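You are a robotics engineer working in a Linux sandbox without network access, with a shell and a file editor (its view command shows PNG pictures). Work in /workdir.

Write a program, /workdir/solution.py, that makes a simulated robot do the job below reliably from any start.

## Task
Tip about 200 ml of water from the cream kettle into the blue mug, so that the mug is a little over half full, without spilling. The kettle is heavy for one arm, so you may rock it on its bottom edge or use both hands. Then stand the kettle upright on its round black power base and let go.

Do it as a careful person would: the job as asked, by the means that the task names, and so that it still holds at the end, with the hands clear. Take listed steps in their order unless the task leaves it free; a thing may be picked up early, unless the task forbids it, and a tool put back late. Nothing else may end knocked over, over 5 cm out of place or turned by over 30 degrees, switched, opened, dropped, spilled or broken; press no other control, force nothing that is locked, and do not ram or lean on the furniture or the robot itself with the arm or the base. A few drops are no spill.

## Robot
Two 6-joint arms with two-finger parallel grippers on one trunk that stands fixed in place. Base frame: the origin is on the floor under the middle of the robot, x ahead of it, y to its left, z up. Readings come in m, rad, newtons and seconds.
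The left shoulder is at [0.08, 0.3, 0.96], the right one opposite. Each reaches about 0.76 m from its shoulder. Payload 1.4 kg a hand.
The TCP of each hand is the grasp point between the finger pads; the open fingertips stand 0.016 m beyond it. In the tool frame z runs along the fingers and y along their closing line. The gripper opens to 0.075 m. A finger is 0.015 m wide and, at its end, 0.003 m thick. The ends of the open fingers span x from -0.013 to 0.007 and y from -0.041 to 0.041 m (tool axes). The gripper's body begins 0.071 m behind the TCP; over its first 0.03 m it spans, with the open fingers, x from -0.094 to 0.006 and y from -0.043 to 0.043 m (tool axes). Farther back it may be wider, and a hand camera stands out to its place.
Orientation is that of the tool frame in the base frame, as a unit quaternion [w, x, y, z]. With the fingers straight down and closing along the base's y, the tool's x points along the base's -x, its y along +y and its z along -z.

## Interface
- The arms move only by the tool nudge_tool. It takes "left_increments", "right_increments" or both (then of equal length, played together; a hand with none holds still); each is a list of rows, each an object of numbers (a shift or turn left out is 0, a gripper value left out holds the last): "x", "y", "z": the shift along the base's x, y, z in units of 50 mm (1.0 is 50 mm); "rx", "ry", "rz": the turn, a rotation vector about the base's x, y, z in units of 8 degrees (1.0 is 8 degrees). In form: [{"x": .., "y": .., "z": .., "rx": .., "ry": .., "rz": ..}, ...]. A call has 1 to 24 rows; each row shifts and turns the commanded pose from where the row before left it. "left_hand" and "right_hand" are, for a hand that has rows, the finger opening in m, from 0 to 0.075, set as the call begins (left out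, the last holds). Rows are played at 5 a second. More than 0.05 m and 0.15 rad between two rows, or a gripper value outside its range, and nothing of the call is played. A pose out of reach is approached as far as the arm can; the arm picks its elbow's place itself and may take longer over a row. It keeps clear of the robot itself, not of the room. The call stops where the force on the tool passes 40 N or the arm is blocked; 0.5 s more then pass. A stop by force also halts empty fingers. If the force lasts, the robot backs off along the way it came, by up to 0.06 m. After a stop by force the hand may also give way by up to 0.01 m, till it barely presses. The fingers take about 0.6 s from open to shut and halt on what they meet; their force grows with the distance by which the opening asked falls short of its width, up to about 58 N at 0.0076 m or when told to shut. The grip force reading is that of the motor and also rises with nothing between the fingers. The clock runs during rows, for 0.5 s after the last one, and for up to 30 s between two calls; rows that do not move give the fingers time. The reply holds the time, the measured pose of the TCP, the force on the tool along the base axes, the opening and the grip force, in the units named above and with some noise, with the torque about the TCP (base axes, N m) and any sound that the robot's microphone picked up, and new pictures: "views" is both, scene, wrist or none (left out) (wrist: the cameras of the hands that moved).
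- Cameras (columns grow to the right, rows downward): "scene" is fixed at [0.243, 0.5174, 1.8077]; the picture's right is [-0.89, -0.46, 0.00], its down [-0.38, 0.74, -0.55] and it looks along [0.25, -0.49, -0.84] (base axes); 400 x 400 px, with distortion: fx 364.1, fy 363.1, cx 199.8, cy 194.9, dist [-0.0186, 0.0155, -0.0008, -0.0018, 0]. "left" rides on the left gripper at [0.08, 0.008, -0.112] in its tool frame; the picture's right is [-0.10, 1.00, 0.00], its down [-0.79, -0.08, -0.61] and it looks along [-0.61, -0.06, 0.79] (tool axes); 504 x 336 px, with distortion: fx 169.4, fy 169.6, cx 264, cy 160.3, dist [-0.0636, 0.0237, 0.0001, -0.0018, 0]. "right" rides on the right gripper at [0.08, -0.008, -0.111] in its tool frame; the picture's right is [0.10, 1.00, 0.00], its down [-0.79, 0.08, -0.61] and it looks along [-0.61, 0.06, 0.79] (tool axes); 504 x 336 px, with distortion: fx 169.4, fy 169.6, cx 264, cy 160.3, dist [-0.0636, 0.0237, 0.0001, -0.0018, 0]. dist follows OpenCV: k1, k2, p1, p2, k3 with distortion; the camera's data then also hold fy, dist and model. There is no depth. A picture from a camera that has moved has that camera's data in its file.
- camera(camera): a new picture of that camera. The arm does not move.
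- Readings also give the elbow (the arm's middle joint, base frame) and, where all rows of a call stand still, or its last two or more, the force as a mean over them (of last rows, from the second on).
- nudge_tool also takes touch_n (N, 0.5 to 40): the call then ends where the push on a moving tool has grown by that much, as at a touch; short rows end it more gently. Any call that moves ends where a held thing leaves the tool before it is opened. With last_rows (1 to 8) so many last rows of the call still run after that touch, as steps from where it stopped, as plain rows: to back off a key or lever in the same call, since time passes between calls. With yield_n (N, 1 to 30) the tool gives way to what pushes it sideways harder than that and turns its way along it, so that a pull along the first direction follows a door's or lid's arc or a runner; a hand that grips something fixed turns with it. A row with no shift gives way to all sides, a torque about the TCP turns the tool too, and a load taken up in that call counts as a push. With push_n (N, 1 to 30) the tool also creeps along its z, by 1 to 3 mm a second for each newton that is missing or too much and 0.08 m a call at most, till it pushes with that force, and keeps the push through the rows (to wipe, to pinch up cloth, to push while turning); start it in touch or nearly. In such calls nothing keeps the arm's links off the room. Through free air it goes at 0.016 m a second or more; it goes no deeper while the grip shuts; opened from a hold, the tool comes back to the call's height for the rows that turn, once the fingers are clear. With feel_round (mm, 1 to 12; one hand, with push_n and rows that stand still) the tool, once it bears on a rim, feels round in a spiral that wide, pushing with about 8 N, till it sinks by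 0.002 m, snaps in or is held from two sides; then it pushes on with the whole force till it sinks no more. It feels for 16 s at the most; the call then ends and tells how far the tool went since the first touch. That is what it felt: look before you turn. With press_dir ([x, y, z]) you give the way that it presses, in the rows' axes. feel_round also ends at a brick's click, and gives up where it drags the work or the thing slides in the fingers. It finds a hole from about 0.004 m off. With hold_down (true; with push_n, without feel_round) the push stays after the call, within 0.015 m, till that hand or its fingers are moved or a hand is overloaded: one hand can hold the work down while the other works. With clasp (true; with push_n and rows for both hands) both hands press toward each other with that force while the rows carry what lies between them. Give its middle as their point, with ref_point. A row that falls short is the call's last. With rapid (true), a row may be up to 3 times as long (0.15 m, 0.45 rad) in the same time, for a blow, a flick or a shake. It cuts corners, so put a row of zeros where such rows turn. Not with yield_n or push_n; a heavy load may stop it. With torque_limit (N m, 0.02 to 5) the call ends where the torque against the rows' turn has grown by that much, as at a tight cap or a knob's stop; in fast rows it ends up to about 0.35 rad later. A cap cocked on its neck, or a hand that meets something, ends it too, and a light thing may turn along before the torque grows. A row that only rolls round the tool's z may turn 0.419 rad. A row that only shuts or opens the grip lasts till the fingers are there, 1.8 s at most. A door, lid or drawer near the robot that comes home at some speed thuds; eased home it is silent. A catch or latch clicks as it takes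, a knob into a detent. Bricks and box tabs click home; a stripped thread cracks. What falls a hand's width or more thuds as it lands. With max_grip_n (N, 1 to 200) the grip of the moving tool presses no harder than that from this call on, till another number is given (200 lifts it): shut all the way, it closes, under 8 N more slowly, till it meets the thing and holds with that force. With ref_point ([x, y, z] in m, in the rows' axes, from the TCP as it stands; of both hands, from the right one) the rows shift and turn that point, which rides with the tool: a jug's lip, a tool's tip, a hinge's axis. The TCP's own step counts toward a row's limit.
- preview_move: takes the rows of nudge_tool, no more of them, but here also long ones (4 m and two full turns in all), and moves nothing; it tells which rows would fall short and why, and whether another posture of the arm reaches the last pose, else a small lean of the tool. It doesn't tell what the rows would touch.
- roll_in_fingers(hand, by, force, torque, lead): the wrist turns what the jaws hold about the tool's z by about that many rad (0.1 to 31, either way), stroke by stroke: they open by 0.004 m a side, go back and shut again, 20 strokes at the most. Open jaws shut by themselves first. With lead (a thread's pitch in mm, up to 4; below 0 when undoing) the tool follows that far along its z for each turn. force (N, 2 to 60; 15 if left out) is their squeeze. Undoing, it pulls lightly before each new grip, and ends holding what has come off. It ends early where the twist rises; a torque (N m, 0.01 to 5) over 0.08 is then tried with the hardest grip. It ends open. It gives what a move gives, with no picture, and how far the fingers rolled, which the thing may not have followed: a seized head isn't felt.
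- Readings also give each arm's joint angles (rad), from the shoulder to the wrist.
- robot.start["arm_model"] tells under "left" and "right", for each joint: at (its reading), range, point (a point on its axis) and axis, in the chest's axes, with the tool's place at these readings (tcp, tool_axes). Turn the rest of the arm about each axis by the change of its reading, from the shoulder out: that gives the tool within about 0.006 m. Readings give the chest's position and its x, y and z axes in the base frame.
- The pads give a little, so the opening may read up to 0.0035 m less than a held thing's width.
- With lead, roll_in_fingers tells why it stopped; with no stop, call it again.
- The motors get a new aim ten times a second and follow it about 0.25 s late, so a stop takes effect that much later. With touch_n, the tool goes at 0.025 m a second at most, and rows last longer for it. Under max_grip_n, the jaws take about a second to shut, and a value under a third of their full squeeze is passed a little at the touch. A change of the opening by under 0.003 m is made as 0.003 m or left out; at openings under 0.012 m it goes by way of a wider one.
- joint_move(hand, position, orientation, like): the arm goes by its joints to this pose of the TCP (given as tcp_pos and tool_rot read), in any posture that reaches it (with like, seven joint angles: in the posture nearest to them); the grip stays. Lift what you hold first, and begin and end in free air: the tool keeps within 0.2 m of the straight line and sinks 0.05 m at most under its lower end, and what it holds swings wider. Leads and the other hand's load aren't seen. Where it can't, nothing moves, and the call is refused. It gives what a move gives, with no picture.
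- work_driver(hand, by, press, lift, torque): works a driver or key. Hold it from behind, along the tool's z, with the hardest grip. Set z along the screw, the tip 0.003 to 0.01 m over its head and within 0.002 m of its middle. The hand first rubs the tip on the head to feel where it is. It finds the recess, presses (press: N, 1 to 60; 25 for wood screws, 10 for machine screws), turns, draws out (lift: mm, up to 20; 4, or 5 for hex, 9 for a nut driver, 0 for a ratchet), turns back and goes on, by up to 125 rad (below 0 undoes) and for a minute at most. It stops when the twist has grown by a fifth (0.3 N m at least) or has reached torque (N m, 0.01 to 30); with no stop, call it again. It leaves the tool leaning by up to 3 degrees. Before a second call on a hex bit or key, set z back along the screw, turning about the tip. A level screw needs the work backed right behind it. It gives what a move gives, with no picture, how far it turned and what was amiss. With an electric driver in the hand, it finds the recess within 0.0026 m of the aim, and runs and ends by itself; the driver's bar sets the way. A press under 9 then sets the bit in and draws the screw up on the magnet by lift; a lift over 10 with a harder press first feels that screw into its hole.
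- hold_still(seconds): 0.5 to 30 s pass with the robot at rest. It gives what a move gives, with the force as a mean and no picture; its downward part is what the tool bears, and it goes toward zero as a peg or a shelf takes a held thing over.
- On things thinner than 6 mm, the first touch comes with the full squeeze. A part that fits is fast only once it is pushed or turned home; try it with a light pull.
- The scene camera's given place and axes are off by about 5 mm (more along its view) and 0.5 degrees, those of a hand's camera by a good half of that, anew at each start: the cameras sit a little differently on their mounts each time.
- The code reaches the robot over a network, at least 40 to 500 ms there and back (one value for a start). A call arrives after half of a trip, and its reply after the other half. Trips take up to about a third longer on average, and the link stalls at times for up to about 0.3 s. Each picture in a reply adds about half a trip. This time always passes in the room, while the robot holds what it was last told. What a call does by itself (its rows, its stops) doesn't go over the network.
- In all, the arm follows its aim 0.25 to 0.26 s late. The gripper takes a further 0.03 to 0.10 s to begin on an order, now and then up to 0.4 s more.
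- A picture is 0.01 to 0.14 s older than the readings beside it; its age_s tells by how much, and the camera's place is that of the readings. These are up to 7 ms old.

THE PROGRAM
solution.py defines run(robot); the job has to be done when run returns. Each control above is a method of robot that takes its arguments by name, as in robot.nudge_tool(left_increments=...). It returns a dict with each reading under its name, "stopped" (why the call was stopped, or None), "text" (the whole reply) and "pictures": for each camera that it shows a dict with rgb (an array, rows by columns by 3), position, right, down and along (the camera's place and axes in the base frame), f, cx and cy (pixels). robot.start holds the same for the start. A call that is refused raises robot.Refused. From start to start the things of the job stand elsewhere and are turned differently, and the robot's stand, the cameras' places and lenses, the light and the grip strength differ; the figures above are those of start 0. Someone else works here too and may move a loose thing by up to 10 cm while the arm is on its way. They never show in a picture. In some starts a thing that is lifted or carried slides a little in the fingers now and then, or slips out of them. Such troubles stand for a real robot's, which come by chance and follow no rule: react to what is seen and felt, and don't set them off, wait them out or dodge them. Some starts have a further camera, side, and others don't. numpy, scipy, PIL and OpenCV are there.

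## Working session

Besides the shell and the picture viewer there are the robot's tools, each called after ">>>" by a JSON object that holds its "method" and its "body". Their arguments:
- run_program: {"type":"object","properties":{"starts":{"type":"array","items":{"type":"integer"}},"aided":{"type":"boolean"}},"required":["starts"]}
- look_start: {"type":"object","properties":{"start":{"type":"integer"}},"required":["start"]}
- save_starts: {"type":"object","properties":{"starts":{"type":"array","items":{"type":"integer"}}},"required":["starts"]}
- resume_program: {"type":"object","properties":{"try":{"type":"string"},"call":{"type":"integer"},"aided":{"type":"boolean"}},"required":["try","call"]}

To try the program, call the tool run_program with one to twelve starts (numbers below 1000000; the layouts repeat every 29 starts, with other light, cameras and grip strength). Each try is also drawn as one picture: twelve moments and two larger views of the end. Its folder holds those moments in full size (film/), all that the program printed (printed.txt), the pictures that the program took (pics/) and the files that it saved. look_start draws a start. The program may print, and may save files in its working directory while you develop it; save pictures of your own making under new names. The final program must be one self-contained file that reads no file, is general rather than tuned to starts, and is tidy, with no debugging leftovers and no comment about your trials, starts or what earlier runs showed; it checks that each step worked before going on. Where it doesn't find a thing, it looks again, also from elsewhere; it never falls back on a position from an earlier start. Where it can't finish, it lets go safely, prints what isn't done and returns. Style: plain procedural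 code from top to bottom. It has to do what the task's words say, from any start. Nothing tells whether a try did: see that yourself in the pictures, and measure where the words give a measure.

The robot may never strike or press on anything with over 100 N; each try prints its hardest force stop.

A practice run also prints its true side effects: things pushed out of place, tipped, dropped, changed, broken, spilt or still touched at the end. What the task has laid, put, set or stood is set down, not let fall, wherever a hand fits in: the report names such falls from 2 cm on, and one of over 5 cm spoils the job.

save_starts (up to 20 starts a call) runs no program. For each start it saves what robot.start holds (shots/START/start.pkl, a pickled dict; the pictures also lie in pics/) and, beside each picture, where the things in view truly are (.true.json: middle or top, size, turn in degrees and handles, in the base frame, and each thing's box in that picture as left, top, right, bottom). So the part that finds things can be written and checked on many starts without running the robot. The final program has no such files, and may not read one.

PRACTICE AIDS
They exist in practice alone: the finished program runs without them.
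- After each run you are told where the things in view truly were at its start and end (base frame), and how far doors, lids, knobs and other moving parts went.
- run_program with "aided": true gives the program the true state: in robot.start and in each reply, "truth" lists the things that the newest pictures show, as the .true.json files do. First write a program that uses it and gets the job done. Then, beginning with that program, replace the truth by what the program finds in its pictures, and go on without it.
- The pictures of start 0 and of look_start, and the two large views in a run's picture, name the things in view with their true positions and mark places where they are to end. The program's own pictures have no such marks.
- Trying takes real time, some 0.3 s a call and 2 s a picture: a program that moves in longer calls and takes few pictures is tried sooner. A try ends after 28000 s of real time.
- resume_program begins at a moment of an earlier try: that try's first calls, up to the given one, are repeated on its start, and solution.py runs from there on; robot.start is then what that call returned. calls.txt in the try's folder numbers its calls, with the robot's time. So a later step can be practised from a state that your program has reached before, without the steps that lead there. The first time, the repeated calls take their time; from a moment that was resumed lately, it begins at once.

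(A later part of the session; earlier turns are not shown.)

>>> {"method": "run_program", "body": {"starts": [300,316,307,317,313,290,292,294,296,298], "aided": false}}

```text
start 300: the program ran to its end; ended at 386 s after 200 calls; force stops 0; side effects: none; picture: runs/094_start300/film.png
truly, at the start (base frame, m): kettle middle [0.76, -0.013, 0.974], turned -90.0 degrees; mug middle [0.448, 0.079, 0.907], turned -61.0 degrees; kettle base middle [0.76, 0.018, 0.871], turned -90.0 degrees; bench tuner power key middle [0.564, -0.296, 0.882], slid to -0.0 (shut 0.0, open 0.002); bench tuner middle [0.56, -0.25, 0.87], turned -90.0 degrees; ukulele g string middle [0.428, -0.328, 0.929], slid to -0.0 (shut 0.0, open 0.003); ukulele c string middle [0.417, -0.328, 0.929], slid to -0.0 (shut 0.0, open 0.003); ukulele e string middle [0.405, -0.327, 0.929], slid to -0.0 (shut 0.0, open 0.003); ukulele middle [0.41, -0.341, 0.894], turned 178.0 degrees; metronome tempo knob middle [0.622, -0.26, 0.896], turned to 135.0 degrees (shut 0.0, open 270.0); metronome run knob middle [0.622, -0.2, 0.896], turned to 0.0 degrees (shut 0.0, open 90.0); metronome rod middle [0.641, -0.23, 0.99], turned to -0.0 degrees (shut -30.0, open 30.0); metronome middle [0.678, -0.23, 0.965], turned -90.0 degrees; parts scale tare key middle [0.64, -0.455, 0.884], slid to -0.0 (shut 0.0, open 0.002); foam windscreen middle [0.54, -0.53, 0.889]; parts scale middle [0.71, -0.41, 0.871], turned -90.0 degrees
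truly, at the end (base frame, m): kettle middle [0.737, 0.0, 0.974], turned -142.0 degrees; mug middle [0.448, 0.079, 0.907], turned -61.0 degrees; kettle base middle [0.76, 0.018, 0.871], turned -90.0 degrees; ukulele a string middle [0.394, -0.327, 0.929], slid to -0.0 (shut 0.0, open 0.003); ukulele a peg middle [0.361, -0.527, 0.898], turned to 0.0 degrees (shut -180.0, open 180.0); ukulele e string middle [0.405, -0.327, 0.929], slid to -0.0 (shut 0.0, open 0.003); ukulele c string middle [0.417, -0.328, 0.929], slid to -0.0 (shut 0.0, open 0.003); ukulele g string middle [0.428, -0.328, 0.929], slid to -0.0 (shut 0.0, open 0.003); ukulele e peg middle [0.36, -0.563, 0.898], turned to 0.0 degrees (shut -180.0, open 180.0); ukulele middle [0.41, -0.341, 0.894], turned 178.0 degrees; foam windscreen middle [0.54, -0.53, 0.889]; hand microphone middle [0.39, -0.729, 0.884], turned 95.0 degrees; bench tuner power key middle [0.564, -0.296, 0.882], slid to -0.0 (shut 0.0, open 0.002); hand microphone middle [0.49, -0.719, 0.884], turned 88.0 degrees; bench tuner middle [0.56, -0.25, 0.87], turned -90.0 degrees; metronome rod middle [0.641, -0.23, 0.99], turned to -0.0 degrees (shut -30.0, open 30.0)
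truly, parts that move: bench tuner power key slides from 0 (shut) to 2 (open) mm: -0 at the start, -0 to -0 on the way, -0 at the end; ukulele g string slides from 0 (shut) to 3 (open) mm: -0 at the start, -0 to -0 on the way, -0 at the end; ukulele c string slides from 0 (shut) to 3 (open) mm: -0 at the start, -0 to -0 on the way, -0 at the end; ukulele e string slides from 0 (shut) to 3 (open) mm: -0 at the start, -0 to -0 on the way, -0 at the end; metronome tempo knob turns from 0 (shut) to 270 (open) degrees: 135 at the start, 135 to 135 on the way, 135 at the end; metronome run knob turns from 0 (shut) to 90 (open) degrees: 0 at the start, 0 to 0 on the way, 0 at the end; metronome rod turns from -30 (shut) to 30 (open) degrees: -0 at the start, -0 to -0 on the way, -0 at the end; parts scale tare key slides from 0 (shut) to 2 (open) mm: -0 at the start, -0 to -0 on the way, -0 at the end
Done: the kettle is on its base, and the water is seen to stand 59 mm high in the mug.

start 316: the program ran to its end; ended at 399 s after 226 calls; force stops 0; side effects: none; picture: runs/094_start316/film.png
truly, at the start (base frame, m): kettle middle [0.76, 0.037, 0.974], turned -90.0 degrees; mug middle [0.44, 0.1, 0.907], turned -173.0 degrees; kettle base middle [0.76, 0.068, 0.871], turned -90.0 degrees; ukulele g string middle [0.428, -0.278, 0.929], slid to -0.0 (shut 0.0, open 0.003); bench tuner power key middle [0.564, -0.246, 0.882], slid to -0.0 (shut 0.0, open 0.002); ukulele c string middle [0.417, -0.278, 0.929], slid to -0.0 (shut 0.0, open 0.003); ukulele e string middle [0.405, -0.277, 0.929], slid to -0.0 (shut 0.0, open 0.003); ukulele a string middle [0.394, -0.277, 0.929], slid to -0.0 (shut 0.0, open 0.003); bench tuner middle [0.56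, -0.2, 0.87], turned -90.0 degrees; metronome tempo knob middle [0.622, -0.21, 0.896], turned to 135.0 degrees (shut 0.0, open 270.0); ukulele middle [0.41, -0.291, 0.894], turned 178.0 degrees; foam windscreen middle [0.54, -0.48, 0.889]; ukulele g peg middle [0.446, -0.48, 0.898], turned to -0.0 degrees (shut -180.0, open 180.0); metronome run knob middle [0.622, -0.15, 0.896], turned to 0.0 degrees (shut 0.0, open 90.0); metronome rod middle [0.641, -0.18, 0.99], turned to -0.0 degrees (shut -30.0, open 30.0); parts scale middle [0.71, -0.36, 0.871], turned -90.0 degrees
truly, at the end (base frame, m): kettle middle [0.737, 0.047, 0.974], turned -141.0 degrees; mug middle [0.44, 0.1, 0.907], turned -173.0 degrees; kettle base middle [0.76, 0.067, 0.871], turned -90.0 degrees; ukulele a peg middle [0.362, -0.477, 0.898], turned to 0.0 degrees (shut -180.0, open 180.0); ukulele e peg middle [0.36, -0.513, 0.898], turned to 0.0 degrees (shut -180.0, open 180.0); ukulele g peg middle [0.446, -0.48, 0.898], turned to -0.0 degrees (shut -180.0, open 180.0); ukulele a string middle [0.394, -0.277, 0.929], slid to -0.0 (shut 0.0, open 0.003); ukulele c peg middle [0.445, -0.516, 0.898], turned to -0.0 degrees (shut -180.0, open 180.0); ukulele e string middle [0.405, -0.277, 0.929], slid to -0.0 (shut 0.0, open 0.003); ukulele c string middle [0.417, -0.278, 0.929], slid to -0.0 (shut 0.0, open 0.003); ukulele g string middle [0.428, -0.278, 0.929], slid to -0.0 (shut 0.0, open 0.003); hand microphone middle [0.39, -0.679, 0.884], turned 95.0 degrees; foam windscreen middle [0.54, -0.48, 0.889]; hand microphone middle [0.49, -0.669, 0.884], turned 88.0 degrees; ukulele middle [0.41, -0.291, 0.894], turned 178.0 degrees; bench tuner power key middle [0.564, -0.246, 0.882],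 slid to -0.0 (shut 0.0, open 0.002)
truly, parts that move: ukulele g string slides from 0 (shut) to 3 (open) mm: -0 at the start, -0 to -0 on the way, -0 at the end; bench tuner power key slides from 0 (shut) to 2 (open) mm: -0 at the start, -0 to -0 on the way, -0 at the end; ukulele c string slides from 0 (shut) to 3 (open) mm: -0 at the start, -0 to -0 on the way, -0 at the end; ukulele e string slides from 0 (shut) to 3 (open) mm: -0 at the start, -0 to -0 on the way, -0 at the end; ukulele a string slides from 0 (shut) to 3 (open) mm: -0 at the start, -0 to -0 on the way, -0 at the end; metronome tempo knob turns from 0 (shut) to 270 (open) degrees: 135 at the start, 135 to 135 on the way, 135 at the end; ukulele g peg turns from -180 (shut) to 180 (open) degrees: -0 at the start, -0 to -0 on the way, -0 at the end; metronome run knob turns from 0 (shut) to 90 (open) degrees: 0 at the start, 0 to 0 on the way, 0 at the end
Done: the kettle is on its base, and the water is reckoned to stand 63 mm high in the mug.

start 307: the program ran to its end; ended at 501 s after 251 calls; force stops 0; side effects: none; picture: runs/094_start307/film.png
truly, at the start (base frame, m): kettle middle [0.76, -0.063, 0.974], turned -90.0 degrees; mug middle [0.447, -0.028, 0.907], turned 145.0 degrees; kettle base middle [0.76, -0.032, 0.871], turned -90.0 degrees; ukulele a string middle [0.394, -0.377, 0.929], slid to -0.0 (shut 0.0, open 0.003); ukulele e string middle [0.405, -0.377, 0.929], slid to -0.0 (shut 0.0, open 0.003); ukulele c string middle [0.417, -0.378, 0.929], slid to -0.0 (shut 0.0, open 0.003); ukulele g string middle [0.428, -0.378, 0.929], slid to -0.0 (shut 0.0, open 0.003); ukulele e peg middle [0.36, -0.613, 0.898], turned to 0.0 degrees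 (shut -180.0, open 180.0); ukulele g peg middle [0.446, -0.58, 0.898], turned to -0.0 degrees (shut -180.0, open 180.0); ukulele middle [0.41, -0.391, 0.894], turned 178.0 degrees; foam windscreen middle [0.54, -0.58, 0.889]; hand microphone middle [0.39, -0.779, 0.884], turned 95.0 degrees; bench tuner power key middle [0.564, -0.346, 0.882], slid to -0.0 (shut 0.0, open 0.002); bench tuner middle [0.56, -0.3, 0.87], turned -90.0 degrees; cleaning sponge middle [0.56, 0.03, 0.875]; hand microphone middle [0.49, -0.769, 0.884], turned 88.0 degrees
truly, at the end (base frame, m): kettle middle [0.738, -0.051, 0.974], turned -147.0 degrees; mug middle [0.447, -0.028, 0.907], turned 145.0 degrees; kettle base middle [0.762, -0.034, 0.871], turned -92.0 degrees; ukulele a string middle [0.394, -0.377, 0.929], slid to -0.0 (shut 0.0, open 0.003); ukulele e string middle [0.405, -0.377, 0.929], slid to -0.0 (shut 0.0, open 0.003); ukulele c string middle [0.417, -0.378, 0.929], slid to -0.0 (shut 0.0, open 0.003); ukulele g string middle [0.428, -0.378, 0.929], slid to -0.0 (shut 0.0, open 0.003); ukulele a peg middle [0.362, -0.577, 0.898], turned to 0.0 degrees (shut -180.0, open 180.0); ukulele e peg middle [0.36, -0.613, 0.898], turned to 0.0 degrees (shut -180.0, open 180.0); ukulele g peg middle [0.446, -0.58, 0.898], turned to -0.0 degrees (shut -180.0, open 180.0); ukulele middle [0.41, -0.391, 0.894], turned 178.0 degrees; foam windscreen middle [0.54, -0.58, 0.889]; bench tuner power key middle [0.564, -0.346, 0.882], slid to -0.0 (shut 0.0, open 0.002); hand microphone middle [0.39, -0.779, 0.884], turned 95.0 degrees; bench tuner middle [0.56, -0.3, 0.87], turned -90.0 degrees; metronome rod middle [0.641, -0.28, 0.99], turned to -0.0 degrees (shut -30.0, open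 30.0)
truly, parts that move: ukulele a string slides from 0 (shut) to 3 (open) mm: -0 at the start, -0 to -0 on the way, -0 at the end; ukulele e string slides from 0 (shut) to 3 (open) mm: -0 at the start, -0 to -0 on the way, -0 at the end; ukulele c string slides from 0 (shut) to 3 (open) mm: -0 at the start, -0 to -0 on the way, -0 at the end; ukulele g string slides from 0 (shut) to 3 (open) mm: -0 at the start, -0 to -0 on the way, -0 at the end; ukulele e peg turns from -180 (shut) to 180 (open) degrees: 0 at the start, 0 to 0 on the way, 0 at the end; ukulele g peg turns from -180 (shut) to 180 (open) degrees: -0 at the start, -0 to -0 on the way, -0 at the end; bench tuner power key slides from 0 (shut) to 2 (open) mm: -0 at the start, -0 to -0 on the way, -0 at the end; parts scale tare key slides from 0 (shut) to 2 (open) mm: -0 at the start, -0 to -0 on the way, -0 at the end
The left arm stopped in row 22 (left hand): the arm was blocked; the commanded pose is now th
Done: the kettle is on its base, and the water is seen to stand 57 mm high in the mug.

start 317: the program ran to its end; ended at 382 s after 211 calls; force stops 0; side effects: none; picture: runs/094_start317/film.png
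truly, at the start (base frame, m): kettle middle [0.76, -0.063, 0.974], turned -90.0 degrees; mug middle [0.4, 0.041, 0.907], turned 154.0 degrees; kettle base middle [0.76, -0.032, 0.871], turned -90.0 degrees; ukulele a string middle [0.394, -0.377, 0.929], slid to -0.0 (shut 0.0, open 0.003); ukulele e string middle [0.405, -0.377, 0.929], slid to -0.0 (shut 0.0, open 0.003); ukulele c string middle [0.417, -0.378, 0.929], slid to -0.0 (shut 0.0, open 0.003); ukulele g string middle [0.428, -0.378, 0.929], slid to -0.0 (shut 0.0, open 0.003); ukulele e peg middle [0.36, -0.613, 0.898], turned to 0.0 degrees (shut -180.0, open 180.0); ukulele middle [0.41, -0.391, 0.894], turned 178.0 degrees; foam windscreen middle [0.54, -0.58, 0.889]; hand microphone middle [0.39, -0.779, 0.884], turned 95.0 degrees; bench tuner power key middle [0.564, -0.346, 0.882], slid to -0.0 (shut 0.0, open 0.002); bench tuner middle [0.56, -0.3, 0.87], turned -90.0 degrees; cleaning sponge middle [0.56, 0.03, 0.875]; hand microphone middle [0.49, -0.769, 0.884], turned 88.0 degrees; metronome tempo knob middle [0.622, -0.31, 0.896], turned to 135.0 degrees (shut 0.0, open 270.0)
truly, at the end (base frame, m): kettle middle [0.737, -0.049, 0.974], turned -148.0 degrees; mug middle [0.4, 0.041, 0.907], turned 154.0 degrees; kettle base middle [0.762, -0.033, 0.871], turned -90.0 degrees; ukulele a string middle [0.394, -0.377, 0.929], slid to -0.0 (shut 0.0, open 0.003); ukulele e string middle [0.405, -0.377, 0.929], slid to -0.0 (shut 0.0, open 0.003); ukulele c string middle [0.417, -0.378, 0.929], slid to -0.0 (shut 0.0, open 0.003); ukulele g string middle [0.428, -0.378, 0.929], slid to -0.0 (shut 0.0, open 0.003); ukulele a peg middle [0.362, -0.577, 0.898], turned to 0.0 degrees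 (shut -180.0, open 180.0); ukulele e peg middle [0.36, -0.613, 0.898], turned to 0.0 degrees (shut -180.0, open 180.0); ukulele middle [0.41, -0.391, 0.894], turned 178.0 degrees; foam windscreen middle [0.54, -0.58, 0.889]; bench tuner power key middle [0.564, -0.346, 0.882], slid to -0.0 (shut 0.0, open 0.002); hand microphone middle [0.39, -0.779, 0.884], turned 95.0 degrees; bench tuner middle [0.56, -0.3, 0.87], turned -90.0 degrees; metronome rod middle [0.641, -0.28, 0.99], turned to -0.0 degrees (shut -30.0, open 30.0); hand microphone middle [0.49, -0.769, 0.884], turned 88.0 degrees
truly, parts that move: ukulele a string slides from 0 (shut) to 3 (open) mm: -0 at the start, -0 to -0 on the way, -0 at the end; ukulele e string slides from 0 (shut) to 3 (open) mm: -0 at the start, -0 to -0 on the way, -0 at the end; ukulele c string slides from 0 (shut) to 3 (open) mm: -0 at the start, -0 to -0 on the way, -0 at the end; ukulele g string slides from 0 (shut) to 3 (open) mm: -0 at the start, -0 to -0 on the way, -0 at the end; ukulele e peg turns from -180 (shut) to 180 (open) degrees: 0 at the start, 0 to 0 on the way, 0 at the end; bench tuner power key slides from 0 (shut) to 2 (open) mm: -0 at the start, -0 to -0 on the way, -0 at the end; metronome tempo knob turns from 0 (shut) to 270 (open) degrees: 135 at the start, 135 to 135 on the way, 135 at the end; metronome rod turns from -30 (shut) to 30 (open) degrees: -0 at the start, -0 to -0 on the way, -0 at the end
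Done: the kettle is on its base, and the water is seen to stand 66 mm high in the mug.

start 313: the program ran to its end; ended at 399 s after 210 calls; force stops 0; side effects: none; picture: runs/094_start313/film.png
truly, at the start (base frame, m): kettle middle [0.76, -0.063, 0.974], turned -90.0 degrees; mug middle [0.434, -0.008, 0.907], turned -174.0 degrees; kettle base middle [0.76, -0.032, 0.871], turned -90.0 degrees; ukulele a string middle [0.394, -0.377, 0.929], slid to -0.0 (shut 0.0, open 0.003); ukulele e string middle [0.405, -0.377, 0.929], slid to -0.0 (shut 0.0, open 0.003); ukulele a peg middle [0.362, -0.577, 0.898], turned to 0.0 degrees (shut -180.0, open 180.0); ukulele c string middle [0.417, -0.378, 0.929], slid to -0.0 (shut 0.0, open 0.003); ukulele g string middle [0.428, -0.378, 0.929], slid to -0.0 (shut 0.0, open 0.003); ukulele e peg middle [0.36, -0.613, 0.898], turned to 0.0 degrees (shut -180.0, open 180.0); ukulele g peg middle [0.446, -0.58, 0.898], turned to -0.0 degrees (shut -180.0, open 180.0); ukulele c peg middle [0.445, -0.616, 0.898], turned to -0.0 degrees (shut -180.0, open 180.0); ukulele middle [0.41, -0.391, 0.894], turned 178.0 degrees; foam windscreen middle [0.54, -0.58, 0.889]; hand microphone middle [0.39, -0.779, 0.884], turned 95.0 degrees; bench tuner power key middle [0.564, -0.346, 0.882], slid to -0.0 (shut 0.0, open 0.002); bench tuner middle [0.56, -0.3, 0.87], turned -90.0 degrees
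truly, at the end (base frame, m): kettle middle [0.737, -0.05, 0.974], turned -149.0 degrees; mug middle [0.434, -0.008, 0.907], turned -174.0 degrees; kettle base middle [0.761, -0.034, 0.871], turned -91.0 degrees; ukulele a string middle [0.394, -0.377, 0.929], slid to -0.0 (shut 0.0, open 0.003); ukulele e string middle [0.405, -0.377, 0.929], slid to -0.0 (shut 0.0, open 0.003); ukulele c string middle [0.417, -0.378, 0.929], slid to -0.0 (shut 0.0, open 0.003); ukulele g string middle [0.428, -0.378, 0.929], slid to -0.0 (shut 0.0, open 0.003); ukulele a peg middle [0.362, -0.577, 0.898], turned to 0.0 degrees (shut -180.0, open 180.0); ukulele e peg middle [0.36, -0.613, 0.898], turned to 0.0 degrees (shut -180.0, open 180.0); ukulele g peg middle [0.446, -0.58, 0.898], turned to -0.0 degrees (shut -180.0, open 180.0); ukulele c peg middle [0.445, -0.616, 0.898], turned to -0.0 degrees (shut -180.0, open 180.0); ukulele middle [0.41, -0.391, 0.894], turned 178.0 degrees; foam windscreen middle [0.54, -0.58, 0.889]; bench tuner power key middle [0.564, -0.346, 0.882], slid to -0.0 (shut 0.0, open 0.002); bench tuner middle [0.56, -0.3, 0.87], turned -90.0 degrees; hand microphone middle [0.39, -0.779, 0.884], turned 95.0 degrees
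truly, parts that move: ukulele a string slides from 0 (shut) to 3 (open) mm: -0 at the start, -0 to -0 on the way, -0 at the end; ukulele e string slides from 0 (shut) to 3 (open) mm: -0 at the start, -0 to -0 on the way, -0 at the end; ukulele a peg turns from -180 (shut) to 180 (open) degrees: 0 at the start, 0 to 0 on the way, 0 at the end; ukulele c string slides from 0 (shut) to 3 (open) mm: -0 at the start, -0 to -0 on the way, -0 at the end; ukulele g string slides from 0 (shut) to 3 (open) mm: -0 at the start, -0 to -0 on the way, -0 at the end; ukulele e peg turns from -180 (shut) to 180 (open) degrees: 0 at the start, 0 to 0 on the way, 0 at the end; ukulele g peg turns from -180 (shut) to 180 (open) degrees: -0 at the start, -0 to -0 on the way, -0 at the end; ukulele c peg turns from -180 (shut) to 180 (open) degrees: -0 at the start, -0 to -0 on the way, -0 at the end
Done: the kettle is on its base, and the water is seen to stand 61 mm high in the mug.

start 290: the program ran to its end; ended at 327 s after 190 calls; force stops 0; side effects: none; picture: runs/094_start290/film.png
truly, at the start (base frame, m): kettle middle [0.794, 0.139, 0.974], turned -45.0 degrees; mug middle [0.434, -0.067, 0.907], turned -178.0 degrees; kettle base middle [0.772, 0.161, 0.871], turned -45.0 degrees; ukulele middle [0.779, -0.339, 0.894], turned -137.0 degrees; cleaning sponge middle [0.587, 0.064, 0.875]; tap head middle [0.585, 0.585, 1.009], turned to 0.0 degrees (shut 0.0, open 85.0); ukulele e string middle [0.765, -0.334, 0.929], slid to -0.0 (shut 0.0, open 0.003); kettle switch middle [0.743, 0.054, 0.898], turned to 0.0 degrees (shut 0.0, open 14.0); picks drawer middle [0.748, -0.171, 0.66], slid to 0.0 (shut 0.0, open 0.35); bench tuner middle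 [0.82, -0.17, 0.87], turned -45.0 degrees; kettle lid middle [0.775, 0.159, 1.075], turned to -0.0 degrees (shut 0.0, open 82.0)
truly, at the end (base frame, m): kettle middle [0.751, 0.14, 0.974], turned -138.0 degrees; mug middle [0.434, -0.067, 0.907], turned -178.0 degrees; kettle base middle [0.772, 0.161, 0.871], turned -45.0 degrees; tap head middle [0.585, 0.585, 1.009], turned to 0.0 degrees (shut 0.0, open 85.0)
truly, parts that move: tap head turns from 0 (shut) to 85 (open) degrees: 0 at the start, 0 to 0 on the way, 0 at the end; ukulele e string slides from 0 (shut) to 3 (open) mm: -0 at the start, -0 to -0 on the way, -0 at the end; kettle switch turns from 0 (shut) to 14 (open) degrees: 0 at the start, 0 to 0 on the way, 0 at the end; picks drawer slides from 0 (shut) to 350 (open) mm: 0 at the start, 0 to 0 on the way, 0 at the end; kettle lid turns from 0 (shut) to 82 (open) degrees: -0 at the start, -0 to 0.5 on the way, -0 at the end; metronome rod turns from -30 (shut) to 30 (open) degrees: -0 at the start, -0 to -0 on the way, -0 at the end; metronome run knob turns from 0 (shut) to 90 (open) degrees: 0 at the start, 0 to 0 on the way, 0 at the end; metronome tempo knob turns from 0 (shut) to 270 (open) degrees: 135 at the start, 135 to 135 on the way, 135 at the end
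Done: the kettle is on its base, and the water is seen to stand 61 mm high in the mug.

start 292: the program ran to its end; ended at 374 s after 230 calls; force stops 0; side effects: none; picture: runs/094_start292/film.png
truly, at the start (base frame, m): kettle middle [0.794, 0.068, 0.974], turned -45.0 degrees; mug middle [0.451, -0.103, 0.907], turned 45.0 degrees; kettle base middle [0.772, 0.091, 0.871], turned -45.0 degrees; ukulele middle [0.779, -0.41, 0.894], turned -137.0 degrees; cleaning sponge middle [0.587, -0.007, 0.875]; plug middle [0.511, 0.61, 0.886], turned -45.0 degrees; tap head middle [0.585, 0.514, 1.009], turned to 0.0 degrees (shut 0.0, open 85.0); ukulele a string middle [0.757, -0.412, 0.929], slid to -0.0 (shut 0.0, open 0.003); ukulele e string middle [0.765, -0.404, 0.929], slid to -0.0 (shut 0.0, open 0.003); ukulele c string middle [0.774, -0.397, 0.929], slid to -0.0 (shut 0.0, open 0.003); ukulele g string middle [0.782, -0.389, 0.929], slid to -0.0 (shut 0.0, open 0.003); picks drawer middle [0.748, -0.242, 0.66], slid to 0.0 (shut 0.0, open 0.35); bench tuner middle [0.82, -0.24, 0.87], turned -45.0 degrees; kettle switch middle [0.743, -0.017, 0.898], turned to 0.0 degrees (shut 0.0, open 14.0)
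truly, at the end (base frame, m): kettle middle [0.749, 0.073, 0.974], turned -138.0 degrees; mug middle [0.451, -0.103, 0.907], turned 45.0 degrees; kettle base middle [0.774, 0.09, 0.871], turned -45.0 degrees; tap head middle [0.585, 0.514, 1.009], turned to 0.0 degrees (shut 0.0, open 85.0); plug middle [0.511, 0.61, 0.886], turned -45.0 degrees
truly, parts that move: tap head turns from 0 (shut) to 85 (open) degrees: 0 at the start, 0 to 0 on the way, 0 at the end; ukulele a string slides from 0 (shut) to 3 (open) mm: -0 at the start, -0 to -0 on the way, -0 at the end; ukulele e string slides from 0 (shut) to 3 (open) mm: -0 at the start, -0 to -0 on the way, -0 at the end; ukulele c string slides from 0 (shut) to 3 (open) mm: -0 at the start, -0 to -0 on the way, -0 at the end; ukulele g string slides from 0 (shut) to 3 (open) mm: -0 at the start, -0 to -0 on the way, -0 at the end; picks drawer slides from 0 (shut) to 350 (open) mm: 0 at the start, 0 to 0 on the way, 0 at the end; kettle switch turns from 0 (shut) to 14 (open) degrees: 0 at the start, 0 to 0 on the way, 0 at the end; room light switch rocker turns from -7 (shut) to 7 (open) degrees: 7 at the start, 7 to 7 on the way, 7 at the end
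The left arm stopped in row 22 (left hand): the arm was blocked; the commanded pose is now th
The left arm stopped in row 22 (left hand): the arm was blocked; the commanded pose is now th
The left arm stopped in row 24 (left hand): the arm was blocked; the commanded pose is now th
The left arm stopped in row 14 (left hand): the arm was blocked; the commanded pose is now th
Done: the kettle is on its base, and the water is seen to stand 60 mm high in the mug.

start 294: the program ran to its end; ended at 602 s after 256 calls; force stops 0; side effects: none; picture: runs/094_start294/film.png
truly, at the start (base frame, m): kettle middle [0.794, 0.068, 0.974], turned -45.0 degrees; mug middle [0.499, -0.091, 0.907], turned -96.0 degrees; kettle base middle [0.772, 0.091, 0.871], turned -45.0 degrees; ukulele middle [0.779, -0.41, 0.894], turned -137.0 degrees; cleaning sponge middle [0.587, -0.007, 0.875]; plug middle [0.511, 0.61, 0.886], turned -45.0 degrees; tap head middle [0.585, 0.514, 1.009], turned to 0.0 degrees (shut 0.0, open 85.0); ukulele a string middle [0.757, -0.412, 0.929], slid to -0.0 (shut 0.0, open 0.003); ukulele e string middle [0.765, -0.404, 0.929], slid to -0.0 (shut 0.0, open 0.003); ukulele c string middle [0.774, -0.397, 0.929], slid to -0.0 (shut 0.0, open 0.003); picks drawer middle [0.748, -0.242, 0.66], slid to 0.0 (shut 0.0, open 0.35); bench tuner middle [0.82, -0.24, 0.87], turned -45.0 degrees; kettle switch middle [0.743, -0.017, 0.898], turned to 0.0 degrees (shut 0.0, open 14.0)
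truly, at the end (base frame, m): kettle middle [0.748, 0.076, 0.974], turned -145.0 degrees; mug middle [0.499, -0.091, 0.907], turned -96.0 degrees; kettle base middle [0.772, 0.09, 0.871], turned -45.0 degrees; tap head middle [0.585, 0.514, 1.009], turned to 0.0 degrees (shut 0.0, open 85.0); room light switch rocker middle [0.414, 0.768, 1.243], turned to 7.0 degrees (shut -7.0, open 7.0); plug middle [0.511, 0.61, 0.886], turned -45.0 degrees
truly, parts that move: tap head turns from 0 (shut) to 85 (open) degrees: 0 at the start, 0 to 0 on the way, 0 at the end; ukulele a string slides from 0 (shut) to 3 (open) mm: -0 at the start, -0 to -0 on the way, -0 at the end; ukulele e string slides from 0 (shut) to 3 (open) mm: -0 at the start, -0 to -0 on the way, -0 at the end; ukulele c string slides from 0 (shut) to 3 (open) mm: -0 at the start, -0 to -0 on the way, -0 at the end; picks drawer slides from 0 (shut) to 350 (open) mm: 0 at the start, 0 to 0 on the way, 0 at the end; kettle switch turns from 0 (shut) to 14 (open) degrees: 0 at the start, 0 to 0 on the way, 0 at the end; room light switch rocker turns from -7 (shut) to 7 (open) degrees: 7 at the start, 7 to 7 on the way, 7 at the end; kettle lid turns from 0 (shut) to 82 (open) degrees: -0 at the start, -0 to 0.5 on the way, -0 at the end
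Done: the kettle is on its base, and the water is seen to stand 58 mm high in the mug.

start 296: the program ran to its end; ended at 291 s after 173 calls; force stops 0; side effects: none; picture: runs/094_start296/film.png
truly, at the start (base frame, m): kettle middle [0.76, 0.087, 0.974], turned -90.0 degrees; mug middle [0.382, 0.188, 0.907], turned 48.0 degrees; kettle base middle [0.76, 0.118, 0.871], turned -90.0 degrees; ukulele a string middle [0.394, -0.227, 0.929], slid to -0.0 (shut 0.0, open 0.003); ukulele e string middle [0.405, -0.227, 0.929], slid to -0.0 (shut 0.0, open 0.003); ukulele c string middle [0.417, -0.228, 0.929], slid to -0.0 (shut 0.0, open 0.003); ukulele a peg middle [0.362, -0.427, 0.898], turned to 0.0 degrees (shut -180.0, open 180.0); ukulele g string middle [0.428, -0.228, 0.929], slid to -0.0 (shut 0.0, open 0.003); ukulele e peg middle [0.36, -0.463, 0.898], turned to 0.0 degrees (shut -180.0, open 180.0); cleaning sponge middle [0.56, 0.18, 0.875]; ukulele middle [0.41, -0.241, 0.894], turned 178.0 degrees; foam windscreen middle [0.54, -0.43, 0.889]; bench tuner middle [0.56, -0.15, 0.87], turned -90.0 degrees; hand microphone middle [0.39, -0.629, 0.884], turned 95.0 degrees; metronome tempo knob middle [0.622, -0.16, 0.896], turned to 135.0 degrees (shut 0.0, open 270.0); hand microphone middle [0.49, -0.619, 0.884], turned 88.0 degrees
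truly, at the end (base frame, m): kettle middle [0.742, 0.094, 0.974], turned -137.0 degrees; mug middle [0.382, 0.188, 0.907], turned 48.0 degrees; kettle base middle [0.76, 0.117, 0.871], turned -91.0 degrees; ukulele e peg middle [0.36, -0.463, 0.898], turned to 0.0 degrees (shut -180.0, open 180.0); ukulele a peg middle [0.362, -0.427, 0.898], turned to 0.0 degrees (shut -180.0, open 180.0); ukulele c peg middle [0.445, -0.466, 0.898], turned to -0.0 degrees (shut -180.0, open 180.0); ukulele g peg middle [0.446, -0.43, 0.898], turned to -0.0 degrees (shut -180.0, open 180.0); hand microphone middle [0.39, -0.629, 0.884], turned 95.0 degrees; ukulele a string middle [0.394, -0.227, 0.929], slid to -0.0 (shut 0.0, open 0.003); ukulele e string middle [0.405, -0.227, 0.929], slid to -0.0 (shut 0.0, open 0.003); ukulele c string middle [0.417, -0.228, 0.929], slid to -0.0 (shut 0.0, open 0.003); ukulele g string middle [0.428, -0.228, 0.929], slid to -0.0 (shut 0.0, open 0.003); hand microphone middle [0.49, -0.619, 0.884], turned 88.0 degrees; foam windscreen middle [0.54, -0.43, 0.889]; ukulele middle [0.41, -0.241, 0.894], turned 178.0 degrees
truly, parts that move: ukulele a string slides from 0 (shut) to 3 (open) mm: -0 at the start, -0 to -0 on the way, -0 at the end; ukulele e string slides from 0 (shut) to 3 (open) mm: -0 at the start, -0 to -0 on the way, -0 at the end; ukulele c string slides from 0 (shut) to 3 (open) mm: -0 at the start, -0 to -0 on the way, -0 at the end; ukulele a peg turns from -180 (shut) to 180 (open) degrees: 0 at the start, 0 to 0 on the way, 0 at the end; ukulele g string slides from 0 (shut) to 3 (open) mm: -0 at the start, -0 to -0 on the way, -0 at the end; ukulele e peg turns from -180 (shut) to 180 (open) degrees: 0 at the start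, 0 to 0 on the way, 0 at the end; metronome tempo knob turns from 0 (shut) to 270 (open) degrees: 135 at the start, 135 to 135 on the way, 135 at the end; kettle switch turns from 0 (shut) to 14 (open) degrees: 0 at the start, 0 to 0 on the way, 0 at the end
Done: the kettle is on its base, and the water is seen to stand 63 mm high in the mug.

start 298: the program ran to its end; ended at 500 s after 224 calls; force stops 0; side effects: none; picture: runs/094_start298/film.png
truly, at the start (base frame, m): kettle middle [0.794, 0.139, 0.974], turned -45.0 degrees; mug middle [0.452, -0.105, 0.907], turned -144.0 degrees; kettle base middle [0.772, 0.161, 0.871], turned -45.0 degrees; ukulele middle [0.779, -0.339, 0.894], turned -137.0 degrees; cleaning sponge middle [0.587, 0.064, 0.875]; ukulele a string middle [0.757, -0.342, 0.929], slid to -0.0 (shut 0.0, open 0.003); tap head middle [0.585, 0.585, 1.009], turned to 0.0 degrees (shut 0.0, open 85.0); ukulele e string middle [0.765, -0.334, 0.929], slid to -0.0 (shut 0.0, open 0.003); ukulele c string middle [0.774, -0.326, 0.929], slid to -0.0 (shut 0.0, open 0.003); ukulele g string middle [0.782, -0.318, 0.929], slid to -0.0 (shut 0.0, open 0.003); plug middle [0.511, 0.68, 0.886], turned -45.0 degrees; kettle switch middle [0.743, 0.054, 0.898], turned to 0.0 degrees (shut 0.0, open 14.0); picks drawer middle [0.748, -0.171, 0.66], slid to 0.0 (shut 0.0, open 0.35); bench tuner middle [0.82, -0.17, 0.87], turned -45.0 degrees; kettle lid middle [0.775, 0.159, 1.075], turned to -0.0 degrees (shut 0.0, open 82.0)
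truly, at the end (base frame, m): kettle middle [0.746, 0.139, 0.974], turned -133.0 degrees; mug middle [0.452, -0.105, 0.907], turned -144.0 degrees; kettle base middle [0.773, 0.161, 0.871], turned -45.0 degrees; tap head middle [0.585, 0.585, 1.009], turned to 0.0 degrees (shut 0.0, open 85.0); plug middle [0.511, 0.68, 0.886], turned -45.0 degrees; room light switch rocker middle [0.414, 0.838, 1.243], turned to 7.0 degrees (shut -7.0, open 7.0)
truly, parts that move: ukulele a string slides from 0 (shut) to 3 (open) mm: -0 at the start, -0 to -0 on the way, -0 at the end; tap head turns from 0 (shut) to 85 (open) degrees: 0 at the start, 0 to 0 on the way, 0 at the end; ukulele e string slides from 0 (shut) to 3 (open) mm: -0 at the start, -0 to -0 on the way, -0 at the end; ukulele c string slides from 0 (shut) to 3 (open) mm: -0 at the start, -0 to -0 on the way, -0 at the end; ukulele g string slides from 0 (shut) to 3 (open) mm: -0 at the start, -0 to -0 on the way, -0 at the end; kettle switch turns from 0 (shut) to 14 (open) degrees: 0 at the start, 0 to 0 on the way, 0 at the end; picks drawer slides from 0 (shut) to 350 (open) mm: 0 at the start, 0 to 0 on the way, 0 at the end; kettle lid turns from 0 (shut) to 82 (open) degrees: -0 at the start, -0 to 0.3 on the way, -0 at the end
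Done: the kettle is on its base, and the water is seen to stand 55 mm high in the mug.
```

```bash
cd /workdir && timeout 120 python dev/level.py 094; md5sum solution.py runs/094_start300/solution.py; ls runs/094_start300/film | tr '\n' ' '
```

```text
094_start290 [('seen', '61')]
094_start292 [('seen', '60')]
094_start294 [('seen', '58')]
094_start296 [('seen', '63')]
094_start298 [('seen', '55')]
094_start300 [('seen', '59')]
094_start307 [('seen', '57')]
094_start313 [('seen', '61')]
094_start316 [('reckoned', '63')]
094_start317 [('seen', '66')]
b5d22e16d8cfcc1950431a0e62457883  solution.py
b5d22e16d8cfcc1950431a0e62457883  runs/094_start300/solution.py
00_0s.png 01_32s.png 02_61s.png 03_105s.png 04_150s.png 05_207s.png 06_273s.png 07_287s.png 08_295s.png 09_302s.png 10_344s.png 11_386s.png 
```

View /workdir/view/a.png

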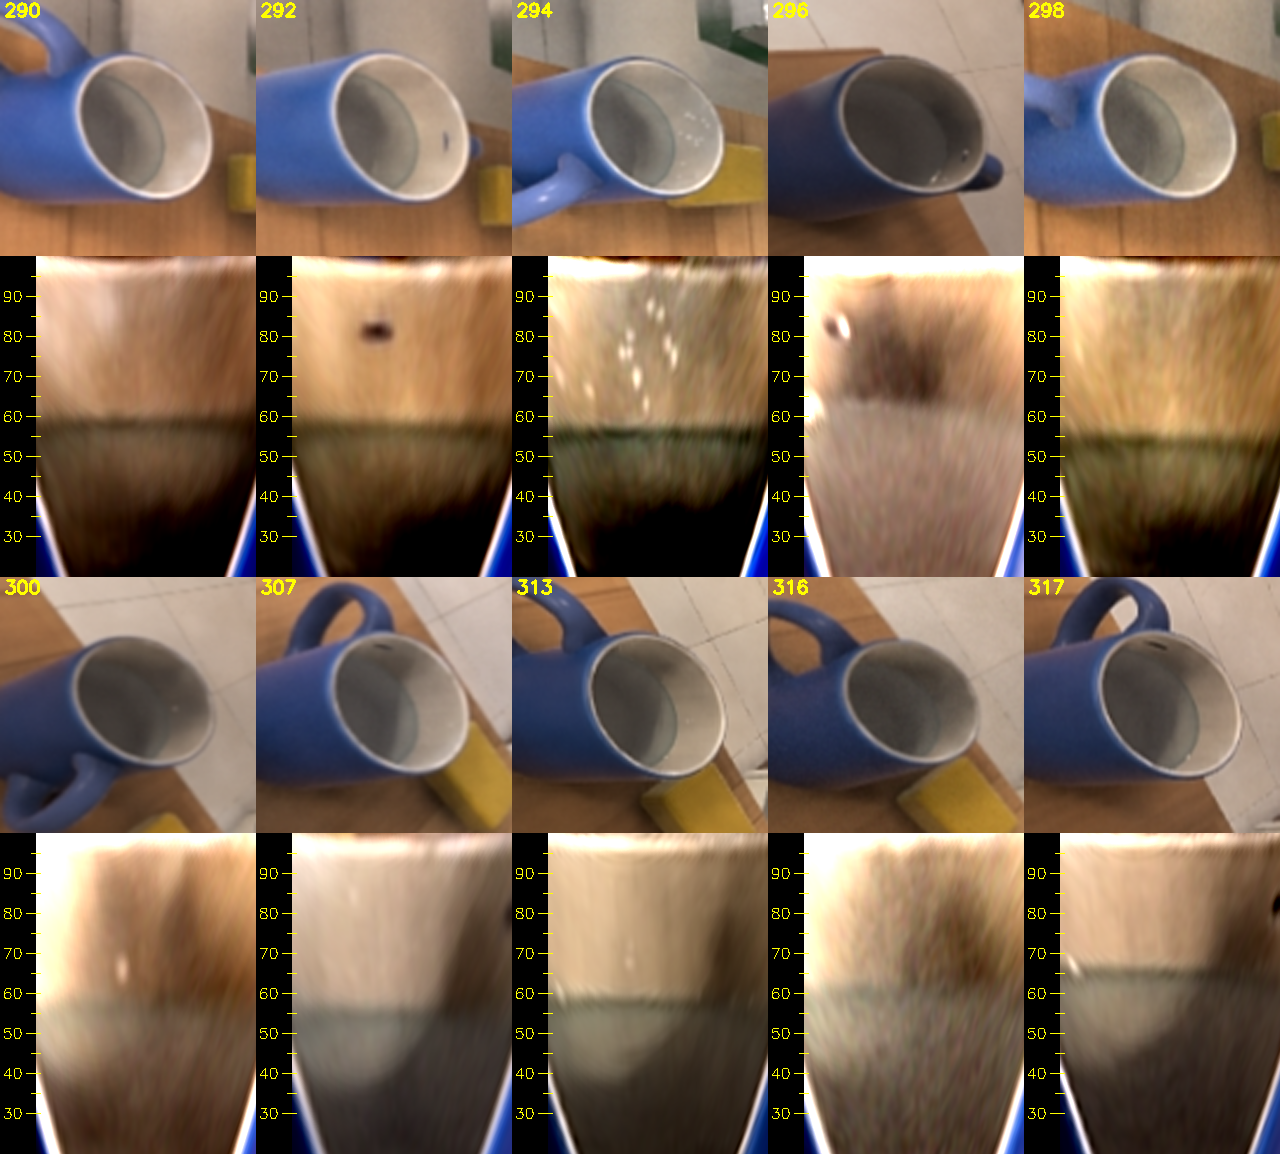

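```bash
cd /workdir && timeout 60 python - <<'E'
from PIL import Image, ImageDraw
import glob,os
ds=sorted(glob.glob('runs/094_start*'))
im=Image.open(ds[0]+'/film.png'); print(im.size)
f=sorted(glob.glob(ds[0]+'/film/*'))[-1]; print(Image.open(f).size)
W,H=480,360
out=Image.new('RGB',(W*4,H*3))
for i,d in enumerate(ds):
    f=sorted(glob.glob(d+'/film/*'))[-1]
    a=Image.open(f).convert('RGB').resize((W,H))
    ImageDraw.Draw(a).text((5,5),d[-3:],fill=(255,255,0))
    out.paste(a,(W*(i%4),H*(i//4)))
out.save('view/ends94.png')
E
head -c 900 runs/094_start294/calls.txt; echo; for d in runs/094_start*; do echo "$d: $(wc -l < $d/printed.txt) printed lines; $(ls $d/pics | grep -c png) pics"; done; grep -n "^def " solution.py | cut -d'(' -f1 | tr '\n' ' '
```

```text
(1280, 1000)
(640, 400)
1 1.0 s joint_move
2 3.7 s nudge_tool
3 6.9 s nudge_tool
4 7.3 s camera
5 8.7 s joint_move
6 11.1 s nudge_tool
7 14.2 s nudge_tool
8 14.7 s camera
9 15.3 s camera
10 22.1 s nudge_tool
11 22.6 s camera
12 25.0 s camera
13 28.3 s nudge_tool
14 28.7 s camera
15 31.5 s camera
16 37.7 s nudge_tool
17 38.9 s nudge_tool
18 39.3 s camera
19 44.9 s nudge_tool
20 47.4 s nudge_tool
21 50.2 s nudge_tool
22 53.3 s nudge_tool
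23 54.9 s nudge_tool
24 57.0 s nudge_tool
25 60.0 s nudge_tool
26 63.7 s nudge_tool
27 69.5 s nudge_tool
28 70.8 s nudge_tool
29 71.2 s camera
30 73.2 s camera
31 76.1 s nudge_tool
32 76.6 s camera
33 78.6 s camera
34 86.6 s nudge_tool
35 87.8 s nudge_tool
36 88.2 s camera
37 95.1 s nudge_tool
38 97.9 s nudge_tool
39 100.4 s nudge_tool
40 103.2 s nudge_tool
41 104.7 s nudge_tool
42 106.8 s nudge_tool
43 110.0 s nudge_tool
44 114.0 s nudge_tool
45 119.7 s nudge_tool
46 120.8 s nud
runs/094_start290: 1 printed lines; 79 pics
runs/094_start292: 5 printed lines; 99 pics
runs/094_start294: 1 printed lines; 109 pics
runs/094_start296: 1 printed lines; 71 pics
runs/094_start298: 1 printed lines; 100 pics
runs/094_start300: 1 printed lines; 81 pics
runs/094_start307: 2 printed lines; 110 pics
runs/094_start313: 1 printed lines; 99 pics
runs/094_start316: 1 printed lines; 104 pics
runs/094_start317: 1 printed lines; 99 pics
38:def unit 42:def bearing 46:def wrap 50:def flat 54:def turn 58:def turn_of 62:def about 71:def hand 76:def joints_for 95:def arm_points 107:def pose_for 112:def joint_error 116:def joints_to 122:def spare_reach 129:def give 137:def measured 142:def grip_width 146:def read_joints 150:def actual 154:def sent 158:def restart_from_here 163:def eased 167:def aim_for 179:def went_through 187:def follow 202:def step 215:def move 223:def set_fingers 227:def settle 252:def kettle_radius 256:def ring 261:def edge 269:def path_through 276:def tube_edges 282:def cone_edges 291:def facing 296:def drop_hidden 307:def hull_edge 316:def kettle_outline 339:def base_outline 345:def covered_base_outline 349:def mug_outline 359:def finger_outline 365:def project 378:def robot_mask 399:def prepare 411:def sample 418:def edge_strength 427:def true_camera 438:def outline_in 465:def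 nearest_edges 476:def refine 493:def best_shift 503:def shifted 510:def kettle_axes 514:def standing_kettle 521:def kettle_alone 525:def resting_kettle 532:def bare_base 536:def standing_mug 541:def patch 552:def kettle_likeness 561:def base_likeness 568:def mug_likeness 581:def search 605:def look 609:def fit 641:def see_fingers 672:def hand_on 678:def kettle_in 684:def held_kettle 688:def carrying_load 693:def sag 699:def placed 703:def arm_balls 709:def gap 713:def lip_pose 719:def lip_values 723:def tipped_kettle 727:def pouring_values 734:def pouring_cost 747:def pouring_way 753:def view_margin 760:def watching_pose 790:def park 800:def find 810:def find_anywhere 822:def kettle_pose 827:def sight_kettle 838:def kettle_stays 844:def face_kettle 861:def handy_spout 866:def carrying_side 871:def wanted_turn 875:def knob_stroke 889:def let_go 899:def swivel 907:def turn_by_knob 927:def turn_kettle 946:def handle_grasp 951:def holds_handle 955:def note_grasp 960:def held_in_picture 978:def see_grasp 988:def grasp_turn 992:def well_held 998:def shut_on_handle 1008:def take_handle 1028:def leave_handle 1040:def resting_load 1049:def in_air 1054:def take_up_load 1060:def carry 1068:def hanging 1075:def flight 1085:def swing_kettle 1100:def on_toe 1106:def toe_values 1111:def toe_now 1116:def rock 1122:def walk 1128:def over_base 1133:def lift_kettle 1153:def sight_base 1162:def way_down 1168:def land_kettle 1181:def seat_miss 1192:def square_grasp 1207:def seat_kettle 1227:def kettle_seated 1237:def plan_pour 1242:def sight_mug 1257:def prepare_pour 1271:def inner_wall 1281:def line_scores 1289:def stream_shows 1297:def water_line 1308:def wall_change 1320:def note_level 1338:def check_level 1347:def next_tilt 1356:def pour 1397:def mug_filled 1401:def waiting_values 1405:def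 follow_mug 1417:def fill_mug 1434:def get_ready 1451:def run 
```

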